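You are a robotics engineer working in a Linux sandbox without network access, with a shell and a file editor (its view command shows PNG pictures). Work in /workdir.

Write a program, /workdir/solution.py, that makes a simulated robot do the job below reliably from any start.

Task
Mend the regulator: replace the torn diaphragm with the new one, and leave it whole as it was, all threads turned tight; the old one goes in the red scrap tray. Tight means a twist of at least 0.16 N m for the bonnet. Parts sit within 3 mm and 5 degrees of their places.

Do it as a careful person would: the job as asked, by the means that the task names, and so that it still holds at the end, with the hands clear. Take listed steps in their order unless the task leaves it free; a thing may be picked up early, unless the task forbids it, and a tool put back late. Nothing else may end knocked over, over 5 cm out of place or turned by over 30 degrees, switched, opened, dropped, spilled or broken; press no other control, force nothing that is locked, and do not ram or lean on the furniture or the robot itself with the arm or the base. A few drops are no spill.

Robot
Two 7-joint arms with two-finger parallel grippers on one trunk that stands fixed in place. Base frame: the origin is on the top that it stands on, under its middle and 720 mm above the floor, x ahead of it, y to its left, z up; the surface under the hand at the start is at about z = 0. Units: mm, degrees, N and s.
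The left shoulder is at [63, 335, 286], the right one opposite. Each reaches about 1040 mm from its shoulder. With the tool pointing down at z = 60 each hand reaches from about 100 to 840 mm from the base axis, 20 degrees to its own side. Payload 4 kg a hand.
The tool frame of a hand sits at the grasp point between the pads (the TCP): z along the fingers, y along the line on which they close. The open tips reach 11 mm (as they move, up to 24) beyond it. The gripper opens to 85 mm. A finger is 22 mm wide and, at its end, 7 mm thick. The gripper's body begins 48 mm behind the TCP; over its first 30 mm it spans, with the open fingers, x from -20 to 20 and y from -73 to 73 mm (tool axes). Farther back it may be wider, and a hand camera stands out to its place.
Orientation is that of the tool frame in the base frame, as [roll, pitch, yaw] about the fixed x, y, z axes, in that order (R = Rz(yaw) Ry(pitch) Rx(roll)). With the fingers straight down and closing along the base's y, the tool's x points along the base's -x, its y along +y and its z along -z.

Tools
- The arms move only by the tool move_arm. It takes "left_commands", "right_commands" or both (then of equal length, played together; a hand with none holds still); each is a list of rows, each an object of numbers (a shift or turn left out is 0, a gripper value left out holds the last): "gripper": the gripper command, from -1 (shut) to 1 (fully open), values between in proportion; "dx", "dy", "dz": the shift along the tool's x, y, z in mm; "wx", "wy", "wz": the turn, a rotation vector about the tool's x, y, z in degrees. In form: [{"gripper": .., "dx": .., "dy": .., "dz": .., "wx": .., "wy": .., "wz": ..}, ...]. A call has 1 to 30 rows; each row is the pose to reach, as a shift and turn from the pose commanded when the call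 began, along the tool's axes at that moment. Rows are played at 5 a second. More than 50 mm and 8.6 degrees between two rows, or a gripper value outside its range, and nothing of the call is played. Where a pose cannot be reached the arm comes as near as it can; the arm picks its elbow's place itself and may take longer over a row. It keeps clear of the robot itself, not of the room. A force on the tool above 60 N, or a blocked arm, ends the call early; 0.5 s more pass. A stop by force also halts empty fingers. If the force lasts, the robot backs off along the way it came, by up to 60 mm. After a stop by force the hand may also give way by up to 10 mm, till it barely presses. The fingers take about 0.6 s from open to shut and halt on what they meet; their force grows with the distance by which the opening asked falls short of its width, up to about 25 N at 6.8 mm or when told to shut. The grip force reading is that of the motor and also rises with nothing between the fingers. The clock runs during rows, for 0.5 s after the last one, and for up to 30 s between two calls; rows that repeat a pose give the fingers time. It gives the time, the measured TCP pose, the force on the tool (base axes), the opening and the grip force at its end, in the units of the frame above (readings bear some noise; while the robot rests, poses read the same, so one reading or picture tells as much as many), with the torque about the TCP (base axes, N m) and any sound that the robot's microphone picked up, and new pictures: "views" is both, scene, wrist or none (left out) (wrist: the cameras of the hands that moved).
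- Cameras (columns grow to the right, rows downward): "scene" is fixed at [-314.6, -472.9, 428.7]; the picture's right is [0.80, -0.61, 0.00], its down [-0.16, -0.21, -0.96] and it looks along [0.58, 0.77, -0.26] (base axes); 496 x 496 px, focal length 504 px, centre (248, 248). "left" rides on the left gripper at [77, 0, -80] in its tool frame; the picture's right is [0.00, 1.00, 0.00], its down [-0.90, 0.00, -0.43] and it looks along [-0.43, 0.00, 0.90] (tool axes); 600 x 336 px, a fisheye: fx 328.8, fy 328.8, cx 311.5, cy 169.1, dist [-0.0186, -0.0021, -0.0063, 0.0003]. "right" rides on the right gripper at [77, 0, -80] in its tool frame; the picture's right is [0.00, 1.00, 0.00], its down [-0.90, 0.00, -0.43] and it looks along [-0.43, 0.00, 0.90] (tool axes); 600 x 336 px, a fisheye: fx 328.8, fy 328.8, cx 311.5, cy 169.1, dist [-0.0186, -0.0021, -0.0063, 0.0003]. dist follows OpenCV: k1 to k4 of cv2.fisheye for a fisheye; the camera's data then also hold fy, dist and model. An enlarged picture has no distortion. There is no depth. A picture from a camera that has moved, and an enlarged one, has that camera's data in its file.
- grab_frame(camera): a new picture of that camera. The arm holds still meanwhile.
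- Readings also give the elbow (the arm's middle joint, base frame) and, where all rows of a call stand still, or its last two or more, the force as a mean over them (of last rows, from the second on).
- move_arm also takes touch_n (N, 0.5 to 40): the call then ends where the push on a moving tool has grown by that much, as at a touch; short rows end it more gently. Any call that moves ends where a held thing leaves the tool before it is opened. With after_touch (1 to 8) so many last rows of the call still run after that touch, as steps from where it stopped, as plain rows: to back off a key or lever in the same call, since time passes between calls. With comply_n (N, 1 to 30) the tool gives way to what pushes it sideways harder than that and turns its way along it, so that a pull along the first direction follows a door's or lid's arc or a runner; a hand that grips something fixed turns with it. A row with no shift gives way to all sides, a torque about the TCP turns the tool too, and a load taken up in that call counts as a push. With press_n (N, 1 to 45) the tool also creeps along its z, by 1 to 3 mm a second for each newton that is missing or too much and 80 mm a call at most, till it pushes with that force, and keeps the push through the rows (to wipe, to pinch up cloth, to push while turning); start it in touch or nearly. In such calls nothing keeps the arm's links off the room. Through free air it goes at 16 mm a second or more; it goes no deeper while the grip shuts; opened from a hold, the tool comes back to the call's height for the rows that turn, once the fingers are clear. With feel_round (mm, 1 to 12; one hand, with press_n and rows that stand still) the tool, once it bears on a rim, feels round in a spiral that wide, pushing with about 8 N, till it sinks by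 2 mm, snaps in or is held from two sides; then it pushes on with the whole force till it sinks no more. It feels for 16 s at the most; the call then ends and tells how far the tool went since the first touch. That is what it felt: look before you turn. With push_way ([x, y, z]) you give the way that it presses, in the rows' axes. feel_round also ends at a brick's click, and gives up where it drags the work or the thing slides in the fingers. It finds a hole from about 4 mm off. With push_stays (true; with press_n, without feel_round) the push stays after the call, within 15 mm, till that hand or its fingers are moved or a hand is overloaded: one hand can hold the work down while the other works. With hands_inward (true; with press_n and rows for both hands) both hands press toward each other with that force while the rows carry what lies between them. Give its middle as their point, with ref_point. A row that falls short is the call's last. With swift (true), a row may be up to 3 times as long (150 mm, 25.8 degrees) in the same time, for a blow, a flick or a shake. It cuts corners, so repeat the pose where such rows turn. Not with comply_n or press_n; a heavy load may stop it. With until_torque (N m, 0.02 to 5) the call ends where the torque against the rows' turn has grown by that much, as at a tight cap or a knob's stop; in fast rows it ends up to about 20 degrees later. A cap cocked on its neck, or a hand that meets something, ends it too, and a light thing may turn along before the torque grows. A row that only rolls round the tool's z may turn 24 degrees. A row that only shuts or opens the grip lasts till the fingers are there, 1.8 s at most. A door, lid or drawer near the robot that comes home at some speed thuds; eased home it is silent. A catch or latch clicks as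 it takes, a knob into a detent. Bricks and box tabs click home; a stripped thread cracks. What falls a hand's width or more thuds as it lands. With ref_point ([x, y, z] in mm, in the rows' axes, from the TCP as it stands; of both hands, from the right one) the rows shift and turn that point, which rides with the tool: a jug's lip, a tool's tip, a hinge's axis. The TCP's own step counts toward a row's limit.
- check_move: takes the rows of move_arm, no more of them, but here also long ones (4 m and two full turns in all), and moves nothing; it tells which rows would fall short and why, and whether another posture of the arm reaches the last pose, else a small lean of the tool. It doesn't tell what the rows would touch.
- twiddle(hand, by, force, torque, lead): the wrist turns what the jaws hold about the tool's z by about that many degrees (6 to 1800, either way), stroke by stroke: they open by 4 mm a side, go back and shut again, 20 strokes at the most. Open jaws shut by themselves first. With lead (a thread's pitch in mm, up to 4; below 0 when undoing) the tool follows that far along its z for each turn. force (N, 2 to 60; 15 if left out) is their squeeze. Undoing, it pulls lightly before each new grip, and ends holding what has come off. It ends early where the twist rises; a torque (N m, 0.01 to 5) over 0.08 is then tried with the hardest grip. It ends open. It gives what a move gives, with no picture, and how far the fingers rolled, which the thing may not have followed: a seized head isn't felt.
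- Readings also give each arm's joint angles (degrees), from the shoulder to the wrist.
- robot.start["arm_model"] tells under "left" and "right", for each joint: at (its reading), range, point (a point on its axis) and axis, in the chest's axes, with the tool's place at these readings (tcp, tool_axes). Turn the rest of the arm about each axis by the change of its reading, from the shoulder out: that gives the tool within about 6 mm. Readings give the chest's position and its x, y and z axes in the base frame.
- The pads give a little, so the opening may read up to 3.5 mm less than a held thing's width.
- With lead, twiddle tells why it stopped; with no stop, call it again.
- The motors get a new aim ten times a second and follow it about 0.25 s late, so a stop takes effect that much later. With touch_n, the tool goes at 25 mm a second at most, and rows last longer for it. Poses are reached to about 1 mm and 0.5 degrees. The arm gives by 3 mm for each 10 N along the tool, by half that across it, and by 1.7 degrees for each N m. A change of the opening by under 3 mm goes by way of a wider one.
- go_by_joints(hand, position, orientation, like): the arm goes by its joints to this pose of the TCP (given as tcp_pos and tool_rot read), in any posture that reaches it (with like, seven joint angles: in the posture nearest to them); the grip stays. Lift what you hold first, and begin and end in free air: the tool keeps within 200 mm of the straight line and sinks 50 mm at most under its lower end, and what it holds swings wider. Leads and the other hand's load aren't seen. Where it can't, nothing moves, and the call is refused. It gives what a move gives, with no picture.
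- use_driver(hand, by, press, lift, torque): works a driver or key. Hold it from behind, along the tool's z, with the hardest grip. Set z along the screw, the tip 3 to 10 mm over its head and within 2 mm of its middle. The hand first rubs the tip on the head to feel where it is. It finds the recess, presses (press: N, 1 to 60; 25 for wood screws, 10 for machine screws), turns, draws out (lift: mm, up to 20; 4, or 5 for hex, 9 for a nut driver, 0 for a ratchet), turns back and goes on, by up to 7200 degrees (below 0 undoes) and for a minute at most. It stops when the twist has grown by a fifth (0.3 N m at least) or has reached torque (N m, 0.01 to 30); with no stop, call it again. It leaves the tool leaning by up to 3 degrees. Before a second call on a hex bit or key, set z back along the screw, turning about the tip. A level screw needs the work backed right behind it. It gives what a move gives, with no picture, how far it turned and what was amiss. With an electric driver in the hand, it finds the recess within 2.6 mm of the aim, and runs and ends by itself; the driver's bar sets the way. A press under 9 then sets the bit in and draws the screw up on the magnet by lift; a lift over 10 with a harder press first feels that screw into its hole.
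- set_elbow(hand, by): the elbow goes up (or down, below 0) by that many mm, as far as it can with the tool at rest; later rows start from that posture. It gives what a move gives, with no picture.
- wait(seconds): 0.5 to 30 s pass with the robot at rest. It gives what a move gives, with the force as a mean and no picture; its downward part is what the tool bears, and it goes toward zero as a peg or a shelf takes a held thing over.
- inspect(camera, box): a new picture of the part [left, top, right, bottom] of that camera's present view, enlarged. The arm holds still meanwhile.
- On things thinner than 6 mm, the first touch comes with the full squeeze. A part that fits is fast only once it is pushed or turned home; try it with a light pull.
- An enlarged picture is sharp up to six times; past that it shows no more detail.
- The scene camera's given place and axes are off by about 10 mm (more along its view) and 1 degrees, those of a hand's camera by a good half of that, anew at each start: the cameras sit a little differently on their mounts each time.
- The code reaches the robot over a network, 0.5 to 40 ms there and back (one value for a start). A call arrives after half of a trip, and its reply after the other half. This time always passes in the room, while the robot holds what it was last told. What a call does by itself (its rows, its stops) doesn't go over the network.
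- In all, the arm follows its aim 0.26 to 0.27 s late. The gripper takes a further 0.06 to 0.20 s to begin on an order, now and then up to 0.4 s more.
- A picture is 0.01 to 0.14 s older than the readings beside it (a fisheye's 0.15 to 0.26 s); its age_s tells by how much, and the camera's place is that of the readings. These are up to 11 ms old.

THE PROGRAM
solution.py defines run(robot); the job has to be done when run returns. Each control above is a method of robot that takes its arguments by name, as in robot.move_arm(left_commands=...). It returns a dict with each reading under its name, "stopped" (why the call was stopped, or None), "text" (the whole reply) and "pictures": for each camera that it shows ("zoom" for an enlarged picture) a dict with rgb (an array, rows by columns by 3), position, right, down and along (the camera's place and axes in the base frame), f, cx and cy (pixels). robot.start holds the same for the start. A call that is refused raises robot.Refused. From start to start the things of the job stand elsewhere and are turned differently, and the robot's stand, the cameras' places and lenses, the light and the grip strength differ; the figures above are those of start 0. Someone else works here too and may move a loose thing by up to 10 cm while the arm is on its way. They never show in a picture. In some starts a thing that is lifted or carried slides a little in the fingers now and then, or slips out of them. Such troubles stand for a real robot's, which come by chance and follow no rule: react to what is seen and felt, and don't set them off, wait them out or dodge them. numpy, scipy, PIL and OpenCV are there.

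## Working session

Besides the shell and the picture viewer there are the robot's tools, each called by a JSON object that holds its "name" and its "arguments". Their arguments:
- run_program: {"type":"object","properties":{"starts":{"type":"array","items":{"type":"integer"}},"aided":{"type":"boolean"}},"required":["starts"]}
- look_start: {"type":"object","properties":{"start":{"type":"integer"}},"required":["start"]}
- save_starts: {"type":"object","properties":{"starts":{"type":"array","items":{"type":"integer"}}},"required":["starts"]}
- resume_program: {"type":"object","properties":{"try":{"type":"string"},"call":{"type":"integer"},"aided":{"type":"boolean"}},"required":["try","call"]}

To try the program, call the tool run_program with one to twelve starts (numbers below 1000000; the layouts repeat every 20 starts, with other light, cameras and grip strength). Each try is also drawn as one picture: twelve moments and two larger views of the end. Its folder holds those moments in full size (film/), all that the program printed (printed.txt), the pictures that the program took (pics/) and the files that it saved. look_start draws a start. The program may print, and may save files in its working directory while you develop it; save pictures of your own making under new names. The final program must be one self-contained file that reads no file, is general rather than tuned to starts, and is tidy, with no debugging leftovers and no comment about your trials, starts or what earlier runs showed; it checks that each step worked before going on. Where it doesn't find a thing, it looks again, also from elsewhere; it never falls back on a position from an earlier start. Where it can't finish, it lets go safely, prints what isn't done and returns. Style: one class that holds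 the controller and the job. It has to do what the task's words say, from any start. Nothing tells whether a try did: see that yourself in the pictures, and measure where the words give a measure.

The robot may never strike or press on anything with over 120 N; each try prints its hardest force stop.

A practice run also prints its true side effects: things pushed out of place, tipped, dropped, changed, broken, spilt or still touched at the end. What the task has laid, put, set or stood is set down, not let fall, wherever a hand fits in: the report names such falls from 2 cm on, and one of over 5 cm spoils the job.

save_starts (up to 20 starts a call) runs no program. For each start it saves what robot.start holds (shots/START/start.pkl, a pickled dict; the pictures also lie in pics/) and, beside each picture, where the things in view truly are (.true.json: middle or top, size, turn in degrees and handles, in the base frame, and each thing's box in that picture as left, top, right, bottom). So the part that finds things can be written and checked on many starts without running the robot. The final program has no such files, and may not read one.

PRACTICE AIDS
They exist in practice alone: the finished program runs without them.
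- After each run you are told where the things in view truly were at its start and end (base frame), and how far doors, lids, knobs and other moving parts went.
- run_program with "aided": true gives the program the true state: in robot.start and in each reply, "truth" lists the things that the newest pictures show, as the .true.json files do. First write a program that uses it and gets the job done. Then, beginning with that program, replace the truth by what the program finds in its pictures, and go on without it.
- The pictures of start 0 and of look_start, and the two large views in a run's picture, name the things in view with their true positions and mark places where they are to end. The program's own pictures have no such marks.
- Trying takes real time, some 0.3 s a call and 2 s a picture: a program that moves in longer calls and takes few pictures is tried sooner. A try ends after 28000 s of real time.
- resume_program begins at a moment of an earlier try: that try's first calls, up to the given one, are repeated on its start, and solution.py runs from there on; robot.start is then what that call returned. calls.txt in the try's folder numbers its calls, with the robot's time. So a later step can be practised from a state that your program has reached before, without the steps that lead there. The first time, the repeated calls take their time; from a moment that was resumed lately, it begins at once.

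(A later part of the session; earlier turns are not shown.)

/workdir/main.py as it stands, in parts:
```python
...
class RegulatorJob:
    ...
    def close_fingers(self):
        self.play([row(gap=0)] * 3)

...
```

```bash
cd /workdir && sed -n 420,900p main.py
```

```text
    return (norm(grasp.point - other.point) + abs(wrap(grasp.yaw - other.yaw)) + 2 * abs(grasp.tilt - other.tilt)
            + 5 * norm(grasp.pose.axis - other.pose.axis))


class RegulatorJob:
    """The controller of the right arm, and the job that it does."""

    def __init__(self, robot):
        self.robot = robot
        self.reading = robot.start
        self.lens = robot.start['pictures']['right']
        tcp, axes = self.tool()
        self.lens_place = (np.array(self.lens['position']) - tcp) @ axes
        self.lens_axes = np.array([self.lens[key] for key in ('right', 'down', 'along')]) @ axes
        self.mount = np.zeros(6)        # the camera's shift and turn on its mount, in its own axes
        self.grey = np.full(3, 150.0)   # the colour of the mat in this light
        self.body = None                # x and y of the regulator's axis
        self.clutter = None
        self.poses = {}                 # by name: where each thing was last seen or left
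        self.look_alikes = []           # where other things of the new diaphragm's colour and size stand
        self.lost = set()               # the names of the things that are no longer there
        self.shunned = []               # places and yaws at which the hand was blocked or saw nothing
        self.hold = None                # the part in the fingers, with its pose in the tool's frame

    # ------------------------------------------------------------ the job

    def run(self):
        steps = [('find the regulator, the tray and the new diaphragm', self.survey),
                 ('unscrew the bonnet', self.unscrew),
                 ('set the bonnet aside', lambda: self.clear(BONNET)),
                 ('take the spring out', lambda: self.clear(SPRING)),
                 ('put the torn diaphragm in the scrap tray', self.scrap),
                 ('fit the new diaphragm, the spring and the bonnet', self.assemble),
                 ('tighten the bonnet', self.tighten),
                 ('see that no part is left over', self.review)]
        for number, (_, step) in enumerate(steps):
            try:
                step()
            except Exception as trouble:
                print(f'Stopped: {trouble}. Not done: ' + '; '.join(name for name, _ in steps[number:]) + '.')
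                break
        else:
            print('The regulator is mended.')
        self.withdraw()

    def survey(self):
        """Look over the table, and find the things of the job and the free room between them."""
        self.park_left_hand()
        shots = []
        for point, yaw in LOOKOUTS:
            shots.append(self.look_from(point, yaw))
            if len(shots) >= 4 and self.find_regulator(shots):
                break
        else:
            raise RuntimeError('the regulator was not found')
        views = [self.view(shot) for shot in shots]
        self.clutter = clutter_map(views)
        for part, height in ((BONNET, TIGHT_FOOT), (SPRING, SPRING.seat), (TORN, TORN.seat)):
            self.poses[part.name] = placed([*self.body, height])
        for part in (TRAY, NEW):
            self.poses[part.name] = self.search(part, views)
        self.look_alikes = [point[:2] for point in crossings(views, NEW, 16)
                            if norm(point[:2] - self.poses[NEW.name].foot[:2]) > 2 * NEW.radius]

    def clear(self, part):
        """See to it that the part stands on the table, off the regulator."""
        for _ in range(ATTEMPTS):
            if not self.hold:
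                pose = self.locate(part)
                if tilt_of(pose.axis) < 1 and pose.foot[2] < 1 and norm(pose.foot[:2] - self.body) > 70:
                    return
            if self.hold or self.pick(part):
                self.set_aside()
        raise RuntimeError(f'the {part.name} could not be set aside')

    def scrap(self):
        """Set the torn diaphragm down in the tray, and see that it lies there."""
        taken = False
        for _ in range(ATTEMPTS):
            if not self.hold:
                if self.look_into_tray() and taken:
                    self.poses[TORN.name] = self.poses[TRAY.name]
                    return
                if not self.pick(TORN):
                    continue
            taken, tray = True, self.poses[TRAY.name].foot[:2]
            self.set_down(tray, TRAY_FLOOR, self.best_yaw([*tray, TRAY_FLOOR + TORN.grip], TORN.width + PLAY))
        raise RuntimeError('the torn diaphragm did not get into the tray')

    def assemble(self, level=0):
        """Build the stack up from the given level; what a mishap has disturbed is fitted again."""
        for _ in range(3 * ATTEMPTS):
            if self.pick(STACK[level]):
                level = level + 1 if self.install() else self.strip(level)
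            if level == len(STACK):
                return
        raise RuntimeError(f'the {STACK[level].name} did not go into its seat')

    def strip(self, level, doubtful=None):
        """Take the stack down from the given level till what is left is seen to be sound; the level reached."""
        self.clear(STACK[level])
        while level and (doubtful in STACK[:level - 1] or not self.seated(STACK[level - 1])):
            level -= 1
            self.clear(STACK[level])
        return level

    def review(self):
        """Look the table over, and put right what has been moved out of the tray or the regulator meanwhile."""
        if not self.look_into_tray():
            self.lost.add(TORN.name)
            self.scrap()
        examined = [(NEW, list(self.look_alikes)), (SPRING, [])]
        for _ in range(3):
            views = [self.view(self.look_from(*lookout)) for lookout in lookouts_for(self.body)[:4]]
            stray = next((part for part, places in examined if self.recognise(part, views, places)), None)
            if stray is None:
                return
            print(f'The {stray.name} seems to lie outside, so the regulator is opened again.')
            self.unscrew()
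            self.assemble(self.strip(STACK.index(BONNET), stray))
            self.tighten()
        raise RuntimeError('parts keep turning up outside the regulator')

    # ------------------------------------------------------------ the thread

    def unscrew(self):
        """Loosen the bonnet, by its wider skirt if the neck slips, and turn it out."""
        self.approach_bonnet()
        for grip in (BONNET.grip, SKIRT_GRIP):
            self.grip_bonnet(TIGHT_FOOT, -90, grip)
            self.turn(-30, step=3)
            if abs(self.twist()) < 0.13:
                break
        else:
            raise RuntimeError('the bonnet does not come loose')
        self.spin_off(TIGHT_FOOT)

    def spin_off(self, height):
        """Turn the bonnet out, stroke by stroke, till a light pull lifts it."""
        for _ in range(14):
            self.hold = None
            self.grip_bonnet(height, -90)
            self.turn(-180)
            height += PITCH / 2
            if height >= BONNET.seat:
                height = BONNET.seat
                self.take_hold(BONNET, placed([*self.body, height]))
                if not self.nudge([0, 0, 12], step=2, touch_n=6) or not self.holding():
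                    return
                self.relax()
        raise RuntimeError('the bonnet does not come off')

    def tighten(self):
        """Turn the seated bonnet in, stroke by stroke, and draw it tight."""
        self.approach_bonnet()
        height, turned = BONNET.seat, 0
        for stroke in range(14):
            self.grip_bonnet(height, 90)
            if stroke == 0:
                self.nudge([0, 0, -1.5])
            start = self.yaw()
            stopped = self.turn(180, until_torque=0.15)
            turned += start - self.yaw()
            height = max(BONNET.seat - turned / 360 * PITCH, TIGHT_FOOT)
            if stopped and self.draw_tight(height):
                break
        else:
            raise RuntimeError('the bonnet does not get tight')
        self.open_fingers(BONNET.width + PLAY)
        self.check_bonnet_home(turned)

    def draw_tight(self, height):
        """Turn on in small steps till the twist is there; False if the bonnet still runs freely."""
        for grip in (BONNET.grip, SKIRT_GRIP):
            self.grip_bonnet(height, 20, grip)
            twists = []
            while len(twists) < 25 and sum(twist > 0.1 for twist in twists) < 8:
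                self.turn(2, hold=1)
                twists.append(self.twist())
                if twists[-1] >= TIGHT_AIM:
                    break
            best = max(twists)
            if best >= TIGHT + 0.05:
                print(f'The bonnet was tightened with {best:.2f} N m.')
                return True
            if best < 0.1:
                return False
        raise RuntimeError('the fingers slip on the bonnet before it is tight')

    def check_bonnet_home(self, turned):
        """A bonnet that has jammed on its way stands too high."""
        pose = self.poses[BONNET.name] = placed([*self.body, TIGHT_FOOT])
        views = []
        for twist in (30, -50):
            self.rise(TIGHT_FOOT + BONNET.height + HOVER)
            self.move(self.tool()[0], easy_yaw(self.body) + twist, hold=2)
            views.append(self.zoom(middle(BONNET, pose), 55))
        seen = fit_place(views, BONNET, pose, free_height=True)
        if seen.foot[2] > TIGHT_FOOT + 2.5:
            raise RuntimeError(f'the bonnet jammed {seen.foot[2] - TIGHT_FOOT:.0f} mm high after {turned:.0f} degrees')

    def approach_bonnet(self):
        if not self.approach(self.plan_grasp(BONNET)):
            raise RuntimeError('the hand does not get over the bonnet')

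    def grip_bonnet(self, foot, twist, grip=BONNET.grip):
        """Let go, roll the wrist to the given twist and grip the bonnet on the body anew."""
        gap = BONNET.width + PLAY if grip == BONNET.grip else 2 * BONNET.radius + 14
        self.open_fingers(max(gap, self.opening() + 12) if self.opening() > 55 else gap)
        target = np.array([*self.body, foot + grip])
        self.roll_to(easy_yaw(self.body) + twist)
        if self.tool()[0][2] > target[2] + 4 and self.nudge([0, 0, target[2] - self.tool()[0][2]], step=5, touch_n=6):
            raise RuntimeError('the fingers do not get round the bonnet')
        self.move(target, easy_yaw(self.body) + twist, hold=1)
        self.settle(target)
        self.close_fingers()
        if not BONNET.width - 4 < self.opening() < 2 * BONNET.radius + 3:
            raise RuntimeError('the bonnet is not between the fingers')

    def turn(self, angle, step=15, hold=0, **options):
        """Roll the tool along the thread; above 0 screws in."""
        count = int(np.ceil(abs(angle) / step))
        angles = [angle * min(k, count) / count for k in range(1, count + hold + 1)]
        return self.play([row((0, 0, a / 360 * PITCH), (0, 0, a)) for a in angles], **options)

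    def roll_to(self, yaw):
        angle = self.yaw() - yaw
        count = int(np.ceil(abs(angle) / 23))
        if abs(angle) > 8:
            self.play([row(turn=(0, 0, angle * k / count)) for k in range(1, count + 1)])

    def twist(self):
        """The torque about the vertical, as the mean of a few readings."""
        torques = [self.reading['right_torque'][2]]
        for _ in range(3):
            self.reading = self.robot.wait(seconds=0.5)
            torques.append(self.reading['right_torque'][2])
        return float(np.mean(torques))

    # ------------------------------------------------------------ picking up

    def pick(self, part):
        """One try at gripping the part where it is."""
        self.unflip_wrist()
        self.locate(part)
        grasp = self.plan_grasp(part)
        if self.approach(grasp) and self.grip(part, grasp):
            return True
        self.retreat(grasp.hover)
        return False

    def plan_grasp(self, part, keep=None):
        """The best way to grip the part as it was last seen, or the given way moved to that place."""
        grasps = ways_to_grip(part, self.poses[part.name])
        if keep:
            grasp = min(grasps, key=lambda grasp: difference(grasp, keep))
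        else:
            clutter = self.obstacles(part)
            grasps.sort(key=lambda grasp: crowding(clutter, grasp.point, grasp.yaw, grasp.tilt, grasp.gap) + grasp.cost
                        + 20 * sum(difference(grasp, failed) < 20 for failed in self.shunned))
            grasp = next((grasp for grasp in grasps
                          if self.reachable(grasp.point, grasp.yaw, grasp.tilt, grasp.way, grasp.gap)), None)
        if grasp is None:
            raise RuntimeError(f'the {part.name} is out of reach')
        self.poses[part.name] = grasp.pose
        return grasp

    def approach(self, grasp):
        """Bring the open hand over the part; False if something is in the way."""
        over = drawn_back(grasp.point, grasp.way, max(TRAVEL, grasp.hover))
        if norm(self.tool()[0][:2] - over[:2]) > 12 or abs(self.yaw() - grasp.yaw) > 15:
            self.rise(over[2])
            self.travel(overhead(over, np.clip(self.tool()[0][2], over[2], 310)), grasp.yaw, gap=grasp.gap)
        over[2] = np.clip(self.tool()[0][2], grasp.hover, over[2])
        self.move(over, grasp.yaw, gap=grasp.gap, hold=2)
        near = drawn_back(grasp.point, grasp.way, grasp.hover)
        if self.tool()[0][2] > near[2] + 3 or grasp.tilt:
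            self.move(near, grasp.yaw, grasp.tilt, step=10, hold=2, touch_n=4)
        if norm(self.tool()[0] - near) > 8 or abs(self.yaw() - grasp.yaw) + abs(self.tilt() - grasp.tilt) > 6:
            self.shunned.append(grasp)
            return False
        return True

    def grip(self, part, planned):
        """From over the part: see that it lies still, put the fingers round it, look again and shut them."""
        for _ in range(5):
            moved = self.measure(part)
            if moved is None or moved < 2.5:
                break
        if moved is None:
            self.shunned.append(planned)
            return False
        grasp = self.plan_grasp(part, keep=planned)
        if norm(grasp.point - planned.point) > 15:
            return False
        self.move(drawn_back(grasp.point, grasp.way, grasp.hover), grasp.yaw, grasp.tilt, hold=1)
        if not self.nudge(grasp.point - self.tool()[0], step=4, touch_n=4):
            self.settle(grasp.point)
        moved = self.measure(part) if norm(self.tool()[0] - grasp.point) < grasp.slack else None
        if moved is not None:
            if moved > grasp.slack:
                return False
            self.close_fingers()
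            if abs(self.opening() - grasp.width) < 5:
                self.take_hold(part, self.poses[part.name], grasp.right_it)
                return True
            self.open_fingers(grasp.gap)
            self.lost.add(part.name)
        self.shunned.append(grasp)
        return False

    def retreat(self, hover):
        """Leave a part by the way the hand came."""
        tcp, yaw, tilt = self.tool()[0], self.yaw(), self.tilt()
        for height, lean in ((hover, tilt), (TRAVEL, 0)):
            if tcp[2] < height - 1:
                self.move(drawn_back(tcp, way_back(yaw, tilt), height), yaw, lean)

    def take_hold(self, part, pose, right_it=True):
        """Note how the part lies in the shut fingers, and how the camera sees it there."""
        tcp, axes = self.tool()
        centre, axis = (middle(part, pose) - tcp) @ axes, pose.axis @ axes
        grasp = np.array([centre[0], centre[2], np.degrees(np.arctan2(axis[0], -axis[2]))])
        tops = [self.poses[other.name].foot[2] + other.height for other in STACK if other is not part]
        self.hold = Record(part=part, grasp=grasp, first=grasp, bias=np.zeros(3), right_it=right_it, tilt=self.tilt(),
                           by_ends=abs(axis[1]) > 0.7, askew=tilt_of(pose.axis) > 4 or abs(grasp[2]) > 4, early=0,
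                           carry=max(part.carry, max(tops) + 15))
        seen = self.see_held()
        if seen is not None:
            self.hold.bias = seen - grasp

    def held_pose(self, tcp=None, axes=None, grasp=None, aside=0.0):
        """The pose of the held part for a pose of the tool, by default the present one."""
        tcp, axes = self.tool() if tcp is None else (tcp, axes)
        x, z, lean = self.hold.grasp if grasp is None else grasp
        axis = axes[:, 1] if self.hold.by_ends else axes @ [np.sin(np.radians(lean)), 0, -np.cos(np.radians(lean))]
        return placed(tcp + axes @ [x, aside, z] - axis * self.hold.part.height / 2, axis)

    def see_held(self):
        """The place of the part's middle and its lean in the fingers as the picture shows them, or None."""
        part, (tcp, axes) = self.hold.part, self.tool()
        if part is TORN or self.hold.by_ends or abs(self.hold.first[2]) > 45:
            return None
        view = self.zoom(middle(part, self.held_pose()) + 4 * axes[:, 2], part.height / 3 + part.radius + 12)

        def grasp_at(values):
            shift = values[0] + np.radians(values[2]) * part.height / 6
            return self.hold.grasp + self.hold.bias + [shift, values[1], values[2]]

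        def pose_at(values):
            return self.held_pose(tcp, axes, grasp_at(values), values[3])
        values = fit([view], part, pose_at, [3, 5, 8, 1], rounds=3)
        return grasp_at(values) if likeness(view, part, pose_at(values)) > 0.5 else None

    def holding(self):
        """Whether the part is still in the fingers; if not, it counts as lost."""
        if self.hold and self.opening() < 5:
            print(f'The {self.hold.part.name} slipped out of the fingers.')
            self.poses[self.hold.part.name] = self.held_pose()
            self.lost.add(self.hold.part.name)
            self.hold = None
        return bool(self.hold)

    def check_hold(self):
        """Look whether the held part has slid; False if it is gone."""
        if not self.holding():
            return False
        hold, seen = self.hold, self.see_held()
        if seen is not None:
            change = seen - hold.bias - hold.first
            sight = hold.first[:2] - self.lens_place[[0, 2]]
            sideways = (change[0] * sight[1] - change[1] * sight[0]) / norm(sight)
            if abs(sideways) > 1.3 or norm(change[:2]) > 4 or abs(change[2]) > 6:
                hold.grasp, hold.askew = hold.first + change, True
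        return True

    # ------------------------------------------------------------ carrying and putting down

    def station(self, xy, height, yaw, tilt):
        """The TCP that puts the held part over xy with its lowest point at the given height."""
        pose = self.held_pose(np.zeros(3), tool_axes(yaw, tilt))
        return np.array([*(xy - middle(self.hold.part, pose)[:2]), height - lowest(self.hold.part, pose)])

    def held_height(self):
        return lowest(self.hold.part, self.held_pose())

    def upright_tilt(self):
        """The tool's tilt that rights the held part as far as the table allows, or lays it as it lay."""
        lean = self.hold.grasp[2] if self.hold.right_it else self.hold.tilt
        return float(np.clip(lean, -35, 65)) if abs(lean) > 1 else 0.0

    def lift(self):
        """Raise the held part clear of the regulator: one that leans is righted, a caught bonnet unscrewed."""
        part, pose, carry = self.hold.part, self.held_pose(), self.hold.carry
        if 8 < tilt_of(pose.axis) < 50 and self.hold.right_it and self.held_height() < part.entry:
            xy = self.body if norm(pose.foot[:2] - self.body) < 15 else pose.foot[:2]
            tilt = self.upright_tilt()
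            self.move(self.station(xy, pose.foot[2] + 16, self.yaw(), tilt), self.yaw(), tilt, step=3, touch_n=12)
        if self.holding() and self.held_height() < carry - 20:
            if self.nudge([0, 0, 20], step=5, touch_n=12) and self.holding():
                self.relax()
                if part is BONNET and norm(pose.foot - [*self.body, part.seat]) < 8:
                    self.spin_off(part.seat)
                else:
                    self.let_go(self.tool()[0][2] + HOVER)
                    self.lost.add(part.name)
        for way in [UP] + 3 * [way_back(self.yaw(), self.tilt())]:
            if self.holding() and self.held_height() < carry - 4:
                self.move(self.tool()[0] + way * (carry - self.held_height()), step=CARRY_STEP, hold=2)
                self.check_hold()
        return self.holding()

    def carry(self, xy, height, yaw):
        """Take the held part over xy and lower it by touch to the given height."""
        if not self.lift():
            return False
        arrived = self.travel(self.station(xy, self.hold.carry, yaw, 0), yaw, step=CARRY_STEP, hold=2)
        if not self.check_hold() or not arrived:
            return False
        tilt = self.upright_tilt()
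        self.move(self.station(xy, self.hold.carry, yaw, tilt), yaw, tilt, step=CARRY_STEP, hold=1)
        if self.holding():
            self.nudge([0, 0, height - self.held_height()], step=5, hold=2, touch_n=4)
        return self.check_hold()

    def set_aside(self):
        """Stand the held part on a free spot near the regulator."""
        spot, yaw = self.free_spot()
        return self.set_down(spot, 0, yaw)

    def set_down(self, xy, floor, yaw):
        """Put the held part on the surface at the given height; whether it is seen there afterwards."""
        part = self.hold.part
        if not self.carry(xy, floor + 18, yaw):
            return False
        if self.held_height() < floor + 24:
            tilt = self.upright_tilt()
            self.move(self.station(xy, floor + 12, yaw, tilt), yaw, tilt, step=6, touch_n=3)
            if self.holding() and self.held_height() > floor + 4:
                self.lower(self.held_height() - floor + 8)
        if not self.holding():
            return False
        # An early touch is something in the way; the same one elsewhere is a part that hangs low.
        early, pose = self.held_height() - floor, self.held_pose()
        if early > 18 and abs(early - self.hold.early) > 3:
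            self.hold.early = early
            self.clutter[within(xy, 30)] = 1
            return False
        pose.foot[2] -= early
        self.poses[part.name] = placed([*pose.foot[:2], floor]) if tilt_of(pose.axis) < 45 else pose
        self.let_go(floor + part.height + HOVER)
        return self.measure(part) is not None

    def lower(self, depth):
        """Go down till the held part touches, beyond the expected depth if need be."""
        for shift in (depth, 25, 25):
            if self.nudge([0, 0, -shift], step=1.6, touch_n=2.5):
                return

    def install(self):
        """Put the held part into its seat in the body; False if it isn't there afterwards."""
        part, yaw = self.hold.part, easy_yaw(self.body)
        if not self.lift() or self.hold.askew or not self.carry(self.body, part.entry + 8, yaw) or self.hold.askew:
            return False
        for _ in range(3):
            height = min(self.held_height() + 2, part.entry + 4)
            self.settle([*self.body, height], self.held_pose)
            self.nudge([0, 0, part.seat - 4 - height], step=1.5, touch_n=5)
            if not self.holding():
                return False
            if self.held_pose().foot[2] < part.seat + 1.2:
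                break
        else:
            self.play([row()] * 3, press_n=10, feel_round=3)
            self.relax()
            if not self.holding() or self.held_pose().foot[2] > part.seat + 1.5:
                return False
            self.settle([*self.body, self.held_pose().foot[2]], self.held_pose)
        self.let_go(part.seat + part.height + HOVER)
        return self.seated(part)
```

```bash
cd /workdir && sed -n 900,1362p main.py
```

```text
    def let_go(self, height):
        self.relax()
        self.open_fingers(self.opening() + PLAY)
        self.hold = None
        self.rise(height)
        self.move(self.tool()[0], tilt=0, hold=2)

    def obstacles(self, part):
        """The clutter map with the other loose things where they are now; tall things count more."""
        clutter = self.clutter.copy()
        clutter[within(self.body, 62)] = 1
        for other in (TRAY, NEW, TORN, SPRING, BONNET):
            if other is not part:
                place = middle(other, self.poses[other.name])
                clutter[within(place, other.radius + 3)] = 5 if other is BONNET else 1
        clutter[within(self.body, 36)] = 5
        return clutter

    def free_spot(self):
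        """A bare place near the regulator, and the yaw at which the hand has most room there."""
        part, tilt = self.hold.part, self.upright_tilt()
        clutter = self.obstacles(part)
        room = cv2.distanceTransform((clutter < 0.3).astype(np.uint8), cv2.DIST_L2, 5) * CELL
        cost = (0.3 * norm(GROUND[..., :2] - self.body, axis=-1) - np.minimum(room, 60)
                + np.maximum(0, 170 - norm(GROUND, axis=-1)) + 1000 * (room < part.radius + 6)
                + np.maximum(0, norm(GROUND[..., :2] - SHOULDER[:2], axis=-1) - 560) / 2)
        twists = TWISTS if self.hold.right_it else [15, -15] if self.hold.by_ends else [105, -105]
        options = []
        for _ in range(8):
            cell = np.unravel_index(np.argmin(cost), cost.shape)
            spot = GROUND[cell][:2]
            if cost[cell] > 500:
                break
            for yaw in easy_yaw(spot) + np.array(twists if tilt < 35 else range(-120, 121, 20)):
                point = self.station(spot, 0, yaw, tilt)
                total = cost[cell] / 5 + crowding(clutter, point, yaw, tilt, self.opening() + PLAY)
                options.append((total, spot, point, yaw))
            cost[within(spot, 35)] = 1000
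        for _, spot, point, yaw in sorted(options, key=lambda option: option[0])[:40]:
            if self.reachable(point, yaw, tilt):
                return spot, yaw
        raise RuntimeError(f'there is no free place for the {part.name}')

    def best_yaw(self, point, gap):
        """The yaw at which the hand has most room at a point over the tray."""
        clutter = self.obstacles(TRAY)
        for yaw in sorted(easy_yaw(point) + np.array(TWISTS), key=lambda yaw: crowding(clutter, point, yaw, 0, gap)):
            if self.reachable(point, yaw, 0):
                return yaw
        raise RuntimeError('the scrap tray is out of reach')

    # ------------------------------------------------------------ finding things

    def find_regulator(self, shots):
        """Find the bonnet in wide pictures, take the mat's colour beside it, and calibrate on it."""
        self.grey = np.median(np.concatenate([shot.picture['rgb'].reshape(-1, 3) for shot in shots]), axis=0)
        views = [self.view(shot) for shot in shots]
        for pose in self.candidates(BONNET, views)[:2]:
            ring = np.concatenate([pose.foot * [1, 1, 0] + np.c_[CIRCLE * r, np.zeros(len(CIRCLE))] for r in (76, 84)])
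            colours = []
            for shot, view in zip(shots, views):
                for column, line in np.round(project(view, ring)).astype(int):
                    if 0 <= line < view.free.shape[0] and 0 <= column < view.free.shape[1] and view.free[line, column]:
                        colours.append(shot.picture['rgb'][line, column])
            self.grey = np.median(colours, axis=0)
            if self.calibrate(pose.foot[:2]):
                return True
        return False

    def calibrate(self, xy):
        """Find the camera's mount and the regulator's axis from views of the bonnet from all round."""
        mark, shots = np.array([0, 0, 18.0]), []
        pose = placed([*xy, TIGHT_FOOT])
        self.mount = np.zeros(6)
        for (x, y, height), twist in CALIBRATION_POSES:
            yaw = easy_yaw(xy) + twist
            point = [*pose.foot[:2], height] + tool_axes(yaw) @ [x, y, 0]
            if not self.reachable(point, yaw, 0):
                return False
            self.travel(point, yaw, hold=3)
            shots.append(self.shoot(middle(BONNET, pose), 62))
            if len(shots) == 1:
                view = self.view(shots[0])
                seen = fit_place([view], BONNET, pose, free_height=True)
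                if likeness(view, BONNET, seen) < 0.7 or abs(seen.foot[2] - TIGHT_FOOT) > 30:
                    return False
                pose = fit_place([view], BONNET, pose)

        def errors(values, sightings):
            self.mount = values[:6]
            terms = [values[:3] / 6, values[3:6] / 0.6]
            for shot, sighting in zip(shots, sightings):
                camera = self.camera(shot.picture)
                miss = camera.axes @ (np.r_[values[6:], TIGHT_FOOT] + mark - camera.position) - sighting
                far = norm(sighting)
                deep = miss @ sighting / far
                terms.append([*(miss - deep * sighting / far) / 0.2, deep / far / 0.008])
            return np.concatenate(terms)

        for _ in range(2):
            sightings = []
            for shot in shots:
                view = self.view(shot)
                ray = (pose.foot + mark - view.position) / norm(pose.foot + mark - view.position)
                ways = np.vstack([across(ray), 3 * ray])
                values = fit([view], BONNET, lambda v: placed(pose.foot + v @ ways), [4, 4, 3], rounds=3)
                sightings.append(view.axes @ (pose.foot + values @ ways + mark - view.position))
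            solution = least_squares(errors, np.r_[self.mount, pose.foot[:2]], args=(sightings,), loss='soft_l1')
            self.mount, pose = solution.x[:6], placed([*solution.x[6:], TIGHT_FOOT])
        if np.median(norm(solution.fun[6:].reshape(-1, 4), axis=1)) > 4:
            self.mount = np.zeros(6)
            return False
        self.body = pose.foot[:2]
        return True

    def candidates(self, part, views):
        """The places at which wide views from several lookouts may show the part, the likeliest first."""
        last, found = self.poses.get(part.name), []
        miss = 30 if self.body is None else 16
        points = [point for point in crossings(views, part, miss) if self.may_be_at(part, point)]
        if last:
            points.sort(key=lambda point: norm(point[:2] - last.foot[:2]))
        for point in points[:12]:
            cuts = [cut_out(view, point, part.height / 2 + part.radius + 15) for view in views]
            cuts = [cut for cut in cuts if cut and evidence(cut, part.colour)[30:90, 30:90].max() > 0]
            if len(cuts) >= 2:
                pose = fit_place(cuts, part, placed(point - 0.3 * part.height * UP), free_height=True)
                pose.score = rating(cuts, part, pose)
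                known = any(norm(pose.foot - other.foot) <= 12 for other in found)
                if pose.score > 0.25 and self.may_be_at(part, pose.foot) and not known:
                    found.append(pose)
        return sorted(found, key=lambda pose: (norm(pose.foot[:2] - last.foot[:2]) / 1000 if last else 0) - pose.score)

    def may_be_at(self, part, point):
        """Whether the part could reach to this point, resting on the table or on the regulator."""
        on_regulator = self.body is None or norm(point[:2] - self.body) < 75
        return norm(point[:2]) < 620 and -45 < point[2] < (150 if on_regulator else part.height + 25)

    def views_round(self, point, radius):
        """Enlarged views of a place from up to three sides, from farther off where the arm has no room."""
        views = []
        for twist in (-60, 0, 60, -105, 105, -150, 150):
            yaw = easy_yaw(point) + twist
            for distance in (30, 130):
                outward = point[:2] + distance * tool_axes(yaw)[:2, 0] - SHOULDER[:2]
                place = overhead(SHOULDER[:2] + outward * min(1, 640 / norm(outward)), 300)
                if len(views) < 3 and self.reachable(place, yaw, 0):
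                    self.rise(300)
                    self.travel(place, yaw, gap=85, hold=2)
                    views.append(self.zoom(point, radius))
                    break
        return views

    def examine(self, part, point):
        """The part's pose from close views of the place, or None if it isn't there."""
        radius = part.height / 2 + part.radius + 22
        views = self.views_round(point, radius)
        cuts = [cut for cut in (cut_out(view, point, radius) for view in views) if cut]
        if len(cuts) < 2:
            return None
        pose = fit_place(views, part, placed(point - part.height / 2 * UP), free_height=True)
        if rating(views, part, pose) < 0.9:
            axes = [leaning(tilt, azimuth) for tilt in (35, 100) for azimuth in range(0, 360, 60)] + [-UP]
            rough = max((fit_pose(cuts, part, middle(part, pose), axis, rounds=1) for axis in axes),
                        key=lambda tried: overlap(cuts, part, tried))
            tilted = fit_pose(views, part, middle(part, rough), rough.axis)
            if tilt_of(tilted.axis) > 8 and rating(views, part, tilted) > rating(views, part, pose) + 0.03:
                pose = tilted
        ground = lowest(part, pose)
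        if rating(views, part, pose) < 0.7 or ground < -8 or (ground > 14 and norm(pose.foot[:2] - self.body) > 100):
            return None
        if ground < 3.5:
            pose.foot[2] -= ground
        return pose

    def recognise(self, part, views, examined):
        """The part's pose, if it is at a place that wide views suggest and that hasn't been examined yet."""
        for pose in self.candidates(part, views)[:3]:
            if part is TRAY and pose.score > 0.7:
                return placed([*pose.foot[:2], 0])
            if part is not TRAY and all(norm(pose.foot[:2] - other) > 15 for other in examined):
                examined.append(pose.foot[:2])
                pose = self.examine(part, middle(part, pose))
                if pose:
                    return pose
        return None

    def search(self, part, views=()):
        """Look for the part from one lookout after another, and closely at all that may be it."""
        last = self.poses.get(part.name)
        views, examined = list(views), list(self.look_alikes)
        for number, lookout in enumerate(2 * lookouts_for(last.foot[:2] if last else self.body)):
            if number == len(LOOKOUTS):
                examined = []
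            if number or not views:
                views.append(self.view(self.look_from(*lookout)))
            pose = self.recognise(part, views[-5:], examined) if len(views) >= 3 else None
            if pose:
                return pose
        raise RuntimeError(f'the {part.name} was not found')

    def locate(self, part):
        """Where the part is. A lost one is sought where it was, then all over, at last under the bonnet."""
        if part.name in self.lost:
            print(f'The {part.name} is sought anew.')
            xy = middle(part, self.poses[part.name])[:2]
            below = middle(part, placed([*xy, part.seat if norm(xy - self.body) < 25 else 0]))
            pose = self.examine(part, below)
            try:
                self.poses[part.name] = pose if pose and norm(middle(part, pose) - below) < 15 else self.search(part)
            except RuntimeError:
                if part is BONNET or not (self.pick(BONNET) and self.set_aside()):
                    raise
                self.poses[part.name] = self.search(part)
            self.lost.discard(part.name)
        return self.poses[part.name]

    def measure(self, part):
        """Look closely at the part; how far it is from where it was thought, or None if it isn't there."""
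        old = self.poses[part.name]
        view = self.zoom(middle(part, old), part.height / 3 + part.radius + 12)
        if tilt_of(old.axis) < 1:
            new = fit_place([view], part, old)
        else:
            new = fit_pose([view], part, middle(part, old), old.axis, free_height=False)
        if likeness(view, part, new) < 0.55:
            self.lost.add(part.name)
            return None
        self.poses[part.name] = new
        self.lost.discard(part.name)
        return norm(middle(part, new) - middle(part, old))

    def seated(self, part):
        """Look whether the part sits in its seat in the body."""
        point = np.array([*self.body, part.seat + part.height + HOVER])
        if norm(self.tool()[0] - point) > 8:
            self.rise(TRAVEL)
            self.travel([*self.body, TRAVEL], easy_yaw(self.body), gap=60)
            self.move(point, hold=2)
        self.poses[part.name] = placed([*self.body, part.seat])
        off = self.measure(part)
        if off is not None and off < 2.6:
            return True
        self.lost.add(part.name)
        return False

    def look_into_tray(self):
        """Make sure of the tray's place; whether something lies in it."""
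        for _ in range(2):
            pose = self.poses[TRAY.name]
            yaw = self.best_yaw(overhead(pose.foot, TRAVEL), 85)
            self.rise(TRAVEL)
            self.travel(overhead(pose.foot, TRAVEL), yaw, gap=85, hold=2)
            view = cut_out(self.view(self.shoot()), middle(TRAY, pose), 100)
            pose = self.poses[TRAY.name] = fit_place([view], TRAY, pose)
            if likeness(view, TRAY, pose) > 0.5:
                return foreign_area(view, pose) > 350
            self.poses[TRAY.name] = self.search(TRAY)
        raise RuntimeError('the scrap tray is not to be seen')

    def look_from(self, point, yaw):
        self.rise(min(point[2], 330))
        self.travel(point, yaw, gap=85, hold=2)
        return self.shoot()

    def shoot(self, point=None, radius=None):
        """A wide picture, or an enlarged one of what lies within the radius round the point."""
        tcp, axes = self.tool()
        if point is None:
            picture = self.robot.grab_frame(camera='right')['pictures']['right']
        else:
            turned = dict(zip(('right', 'down', 'along'), self.lens_axes @ axes.T))
            camera = self.camera({**self.lens, **turned, 'position': tcp + axes @ self.lens_place})
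            size = np.array(self.lens['rgb'].shape[1::-1])
            half = np.clip(camera.f * radius / norm(point - camera.position), 40, size[1] / 2 - 1)
            pixel = np.clip(project(camera, point), half, size - half)
            box = [int(value) for value in (*(pixel - half), *(pixel + half))]
            picture = self.robot.inspect(camera='right', box=box)['pictures']['zoom']
        return Record(picture=picture, tcp=tcp, axes=axes, opening=self.opening(), point=point)

    def zoom(self, point, radius):
        return self.view(self.shoot(point, radius))

    def camera(self, picture):
        """The camera's lens and its true place for a picture."""
        axes = np.array([picture[key] for key in ('right', 'down', 'along')])
        return Record(position=np.array(picture['position']) + self.mount[:3] @ axes,
                      axes=Rotation.from_rotvec(self.mount[3:], degrees=True).as_matrix() @ axes,
                      f=picture['f'], centre=np.array([picture['cx'], picture['cy']]),
                      dist=picture['dist'] if picture.get('model') == 'fisheye' else None)

    def view(self, shot):
        """A picture made ready for fitting: log colours relative to the mat, the fingers masked."""
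        view, rgb = self.camera(shot.picture), np.asarray(shot.picture['rgb'], np.float32)
        if shot.point is not None:
            rgb = cv2.resize(rgb, None, fx=0.5, fy=0.5, interpolation=cv2.INTER_AREA)
            view.f, view.centre = view.f / 2, (view.centre - 0.5) / 2
        view.scale = view.f / (view.position[2] if shot.point is None else norm(shot.point - view.position))
        view.log = np.log((cv2.GaussianBlur(rgb, (0, 0), 0.6) / self.grey + 0.065) / 1.065).astype(np.float32)
        view.free, view.maps = np.ones(rgb.shape[:2], np.uint8), {}
        gap, tip = shot.opening / 2, tip_reach(shot.opening)
        links = [(12, [(gap - 0.5, -20), (gap + 9, -20), (gap - 0.5, tip + 1), (gap + 9, tip + 1)]),
                 (14, [(gap + 5, -20), (gap + 24, -20), (gap + 5, tip - 8), (gap + 15, tip - 8)]),
                 (20, [(gap + 2, -48), (75, -48), (gap + 2, -14), (75, -14)])]
        for (half, corners), side in product(links, (-1, 1)):
            points = np.array([(x, side * y, z) for x in (-half, half) for y, z in corners])
            fill_hull(view.free, view, shot.tcp + points @ shot.axes.T, 0)
        return view

    # ------------------------------------------------------------ moving

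    def tool(self, hand='right'):
        return (np.array(self.reading[f'{hand}_tcp_pos'], float),
                Rotation.from_euler('xyz', self.reading[f'{hand}_tool_rot'], degrees=True).as_matrix())

    def opening(self):
        return self.reading['right_opening']

    def yaw(self):
        """The hand's yaw, counted in the turn that the last joint is in."""
        tcp, axes = self.tool()
        rough = easy_yaw(tcp) + self.reading['right_joint angles'][-1]
        return rough + wrap(azimuth_of(axes[:, 1]) - 90 - rough)

    def tilt(self):
        axes = self.tool()[1]
        return np.degrees(np.arctan2(axes[2, 0], -axes[2, 2]))

    def play(self, rows, **options):
        """Play rows with the right hand; why they were stopped, or None."""
        self.reading = self.robot.move_arm(right_commands=rows, **options)
        return self.reading['stopped']

    def row_to(self, pose, gap=None, skew=(0, 0, 0)):
        """The row that leads to a pose (x, y, z, yaw, tilt), the long way round if the yaw asks for it."""
        tcp, axes = self.tool()
        turn = Rotation.from_matrix(axes.T @ tool_axes(*pose[3:])) * Rotation.from_rotvec(skew)
        turn = turn.as_rotvec(degrees=True)
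        if abs(self.yaw() - pose[3] - turn[2]) > 180:
            turn = turn * (1 - 360 / norm(turn))
        return row((pose[:3] - tcp) @ axes, turn, gap)

    def move(self, point, yaw=None, tilt=None, step=40, hold=0, gap=None, **options):
        """Go straight to a pose; a yaw or tilt that is left out stays as it is."""
        if tilt is None:
            tilt = 0 if yaw is not None or abs(self.tilt()) < 1.5 else self.tilt()
        goal = np.array([*point, self.yaw() if yaw is None else yaw, tilt])
        for _ in range(5):
            start = np.array([*self.tool()[0], self.yaw(), self.tilt()])
            way = goal - start
            skew = Rotation.from_matrix(tool_axes(*start[3:]).T @ self.tool()[1]).as_rotvec()
            count = int(np.ceil(max(1, norm(way[:3]) / step, (norm(way[3:]) + np.degrees(norm(skew))) / 7.5)))
            shares = np.minimum(np.arange(1, count + hold + 1) / count, 1)[:22]
            rows = [self.row_to(start + share * way, gap, (1 - share) * skew) for share in shares]
            stopped = self.play(rows, **options)
            if stopped and (options or 'arm near' in stopped or (self.hold and not self.holding())):
                return
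            if stopped and 'left the tool' not in stopped:
                raise RuntimeError(f'the arm was stopped on its way ({stopped})')
            if not stopped and len(rows) == count + hold:
                return

    def travel(self, point, yaw, **options):
        """Go to an upright pose, round the robot itself if need be; whether the hand got there."""
        goal = np.array([*point, yaw, 0])
        for pose in [*(self.detour([goal], options.get('gap')) or []), goal]:
            self.move(pose[:3], *pose[3:], **options)
        return norm(self.tool()[0] - point) < 10

    def nudge(self, shift, step=10, hold=0, **options):
        """Shift the hand without turning it; why it was stopped, or None."""
        shift = np.asarray(shift, float) @ self.tool()[1]
        count = int(np.clip(np.ceil(norm(shift) / step), 1, 30 - hold))
        return self.play([row(shift * min(k, count) / count) for k in range(1, count + hold + 1)], **options)

    def settle(self, target, pose=None):
        """Creep till the TCP, or the foot of the pose that the function gives, is at the target."""
        for _ in range(6):
            error = target - (pose().foot if pose else self.tool()[0])
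            if norm(error[:2]) < 0.4 and abs(error[2]) < 0.8:
                return
            if self.nudge(error * (0.85 if norm(error) > 2 else 0.6), step=4, hold=1):
                return

    def relax(self):
        """Give way to a push or pull along the vertical."""
        force = self.reading['right_contact_force'][2]
        if abs(force) > 4:
            self.nudge([0, 0, 0.3 * (force - np.sign(force) * 2)], hold=1)

    def rise(self, height):
        tcp = self.tool()[0]
        point = overhead(tcp, height, self.yaw(), self.tilt())
        if tcp[2] < point[2] - 1:
            self.move(point)

    def open_fingers(self, gap):
        self.play([row(gap=gap)] * 2)

    def close_fingers(self):
        self.play([row(gap=0)] * 3)

    def detour(self, path, gap):
        """The poses by which the hand gets to a path and along it: none for the straight way, None for no way."""
        tcp, yaw, tilt = self.tool()[0], self.yaw(), self.tilt()
        start = np.array([*tcp, yaw, tilt])
        if tcp[2] < min(path[0][2], TRAVEL) - 30:
            start = np.array([*drawn_back(tcp, way_back(yaw, tilt), TRAVEL), yaw, 0])
        for detour in ([], [in_the_open(start), in_the_open(path[0])]):
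            poses = [start, *detour, *path]
            poses = [pose for first, second in zip(poses, poses[1:]) for pose in (first, (first + second) / 2)]
            rows = [self.row_to(pose, gap) for pose in [*poses, path[-1]]]
            if 'every row is in reach' in self.robot.check_move(right_commands=rows)['text']:
                return detour
        return None

    def reachable(self, point, yaw, tilt, way=UP, gap=None):
        """Whether the hand gets to the pose, travelling upright and tilting only on the given way down to it."""
        point = np.asarray(point, float)
        if fold(point, yaw, tilt) < ARM_FOLD or abs(yaw - easy_yaw(point)) > MAX_TWIST:
            return False
        path = [[*drawn_back(point, way, max(point[2], TRAVEL)), yaw, 0], [*point, yaw, tilt]]
        if tilt:
            path.insert(1, [*overhead(point + 60 * way, point[2] + 60, yaw, tilt), yaw, tilt])
        return self.detour(np.array(path), gap) is not None

    def unflip_wrist(self):
        """Tilting can leave the wrist bent the other way, where it has little play; bend it back in free air."""
        if self.reading['right_joint angles'][5] < 0:
            self.rise(FREE_AIR[2])
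            self.move(FREE_AIR)
            with suppress(self.robot.Refused):
                self.reading = self.robot.go_by_joints(hand='right', position=FREE_AIR, like=EASY_POSTURE,
                                                       orientation=[180, 0, easy_yaw(FREE_AIR) + 180])

    def park_left_hand(self):
        """Lift the idle hand and take it out of the other's way."""
        for goal in ([*self.tool('left')[0][:2], LEFT_PARK[2]], LEFT_PARK):
            tcp, axes = self.tool('left')
            count = int(np.clip(np.ceil(norm(goal - tcp) / 40), 1, 30))
            rows = [row((goal - tcp) @ axes * k / count) for k in range(1, count + 1)]
            self.reading = self.robot.move_arm(left_commands=rows)
            if self.reading['stopped']:
                raise RuntimeError('the left arm could not be moved out of the way')

    def withdraw(self):
        """Set down what is still held, open the fingers and lift the hand clear."""
        try:
            if self.holding():
                self.move(self.tool()[0], tilt=0, touch_n=3)
            if self.holding():
                self.lower(self.held_height() + 8)
            self.relax()
            self.open_fingers(min(85, self.opening() + PLAY))
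            self.hold = None
            self.rise(300)
        except (RuntimeError, self.robot.Refused) as trouble:
            print(f'The hand could not be drawn back: {trouble}.')


def run(robot):
    RegulatorJob(robot).run()
```

```bash
cd /workdir && python3 - <<'E'
s=open('main.py').read()
old="""            if moved > grasp.slack:
                return False
            self.close_fingers()
"""
new="""            if moved > grasp.slack:
                self.lost.add(part.name)
                return False
            self.close_fingers()
"""
assert s.count(old)==1
open('main.py','w').write(s.replace(old,new))
E
cp main.py main_v45.py && cp main.py solution.py && awk 'length>120' solution.py | wc -l && python3 -m pyflakes solution.py 2>&1 | head; python3 -c "import ast;ast.parse(open('solution.py').read())"; grep -n "truth\|open(\|dbg" solution.py; cat ev.py
```

```text
0
python3.13: No module named pyflakes
126:def in_the_open(pose):
1310:        for detour in ([], [in_the_open(start), in_the_open(path[0])]):
import sys,re,glob
import numpy as np
for d in sorted(sum([glob.glob(f'runs/{a}_start*') for a in sys.argv[1:]],[]),key=lambda d:int(d.split('start')[1])):
    L=open(d+'/dbg.txt').read().split('\n'); ev=[]; part=None; ask=False; fm=0; step=''
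    for l in L:
        t=l.strip()
        if l.startswith('> '): step=l[2:].strip()
        m=re.match(r'> (pick|take_hold) (\w+)',t)
        if m: part=m.group(2); ask=False
        m=re.search(r' F\[([^\]]*)\]',t)
        if m: fm=max(fm,np.linalg.norm([float(x) for x in m.group(1).split(',')]))
        if 'left the tool' in t: ev.append(f'SLIP:{part}@{t.split()[0]}')
        if 'right hand out of reach' in t: ev.append('short'+t.split()[0])
        if 'press_n' in t: ev.append('feel')
        if 'sound' in t or 'thud' in t or 'heard' in t: ev.append('sound'+t.split()[0])
        if t.startswith('< check_hold') and 'askew True' in t and not ask: ask=True; ev.append(f'slide:{part}'+re.search(r'grasp (\[.*?\])',t).group(1).replace('  ',' '))
        if t.startswith('> search') and step!='survey': ev.append('search:'+t.split()[2])
        if t.startswith('< pick False'): ev.append('pickF:'+str(part))
        if t.startswith('< approach False'): ev.append('apprF')
        if t.startswith('< install False'): ev.append('instF:'+str(part))
        if t.startswith('< set_down False'): ev.append('setF:'+str(part))
        if t.startswith('> spin_off 56'): ev.append('respin')
        if t.startswith('DETOUR'): ev.append('detour')
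        if t.startswith('< travel False'): ev.append('travelF')
        if t.startswith('DROP'): ev.append(t[:22])
        m=re.search(r'err \[([^\]]*)\] age 0',t)
        if m and re.match(r'< (check_hold True|take_hold|seated True)',t):
            e=np.array([float(x) for x in m.group(1).split()])
            if abs(e).max()>4.5: ev.append(f'ERR{e.round().astype(int).tolist()}')
    lk={}
    for l in L:
        m=re.search(r'< (measure|see_held|look_into_tray) (\S+).* LK (\w+) ([\d.-]+)',l)
        if m and m[2]!='None': k=m[3][:2]+('h' if m[1]=='see_held' else ''); lk[k]=min(lk.get(k,1),float(m[4]))
        if m and m[2]=='None' and m[1]=='see_held' and float(m[4])<0.55: ev.append(f'unseen:{m[3]}{m[4]}')
    ev.append('| '+' '.join(f'{k}{v}' for k,v in lk.items() if v<0.78))
    print(d[5:],f'Fmax {fm:.0f}',' '.join(ev))
```

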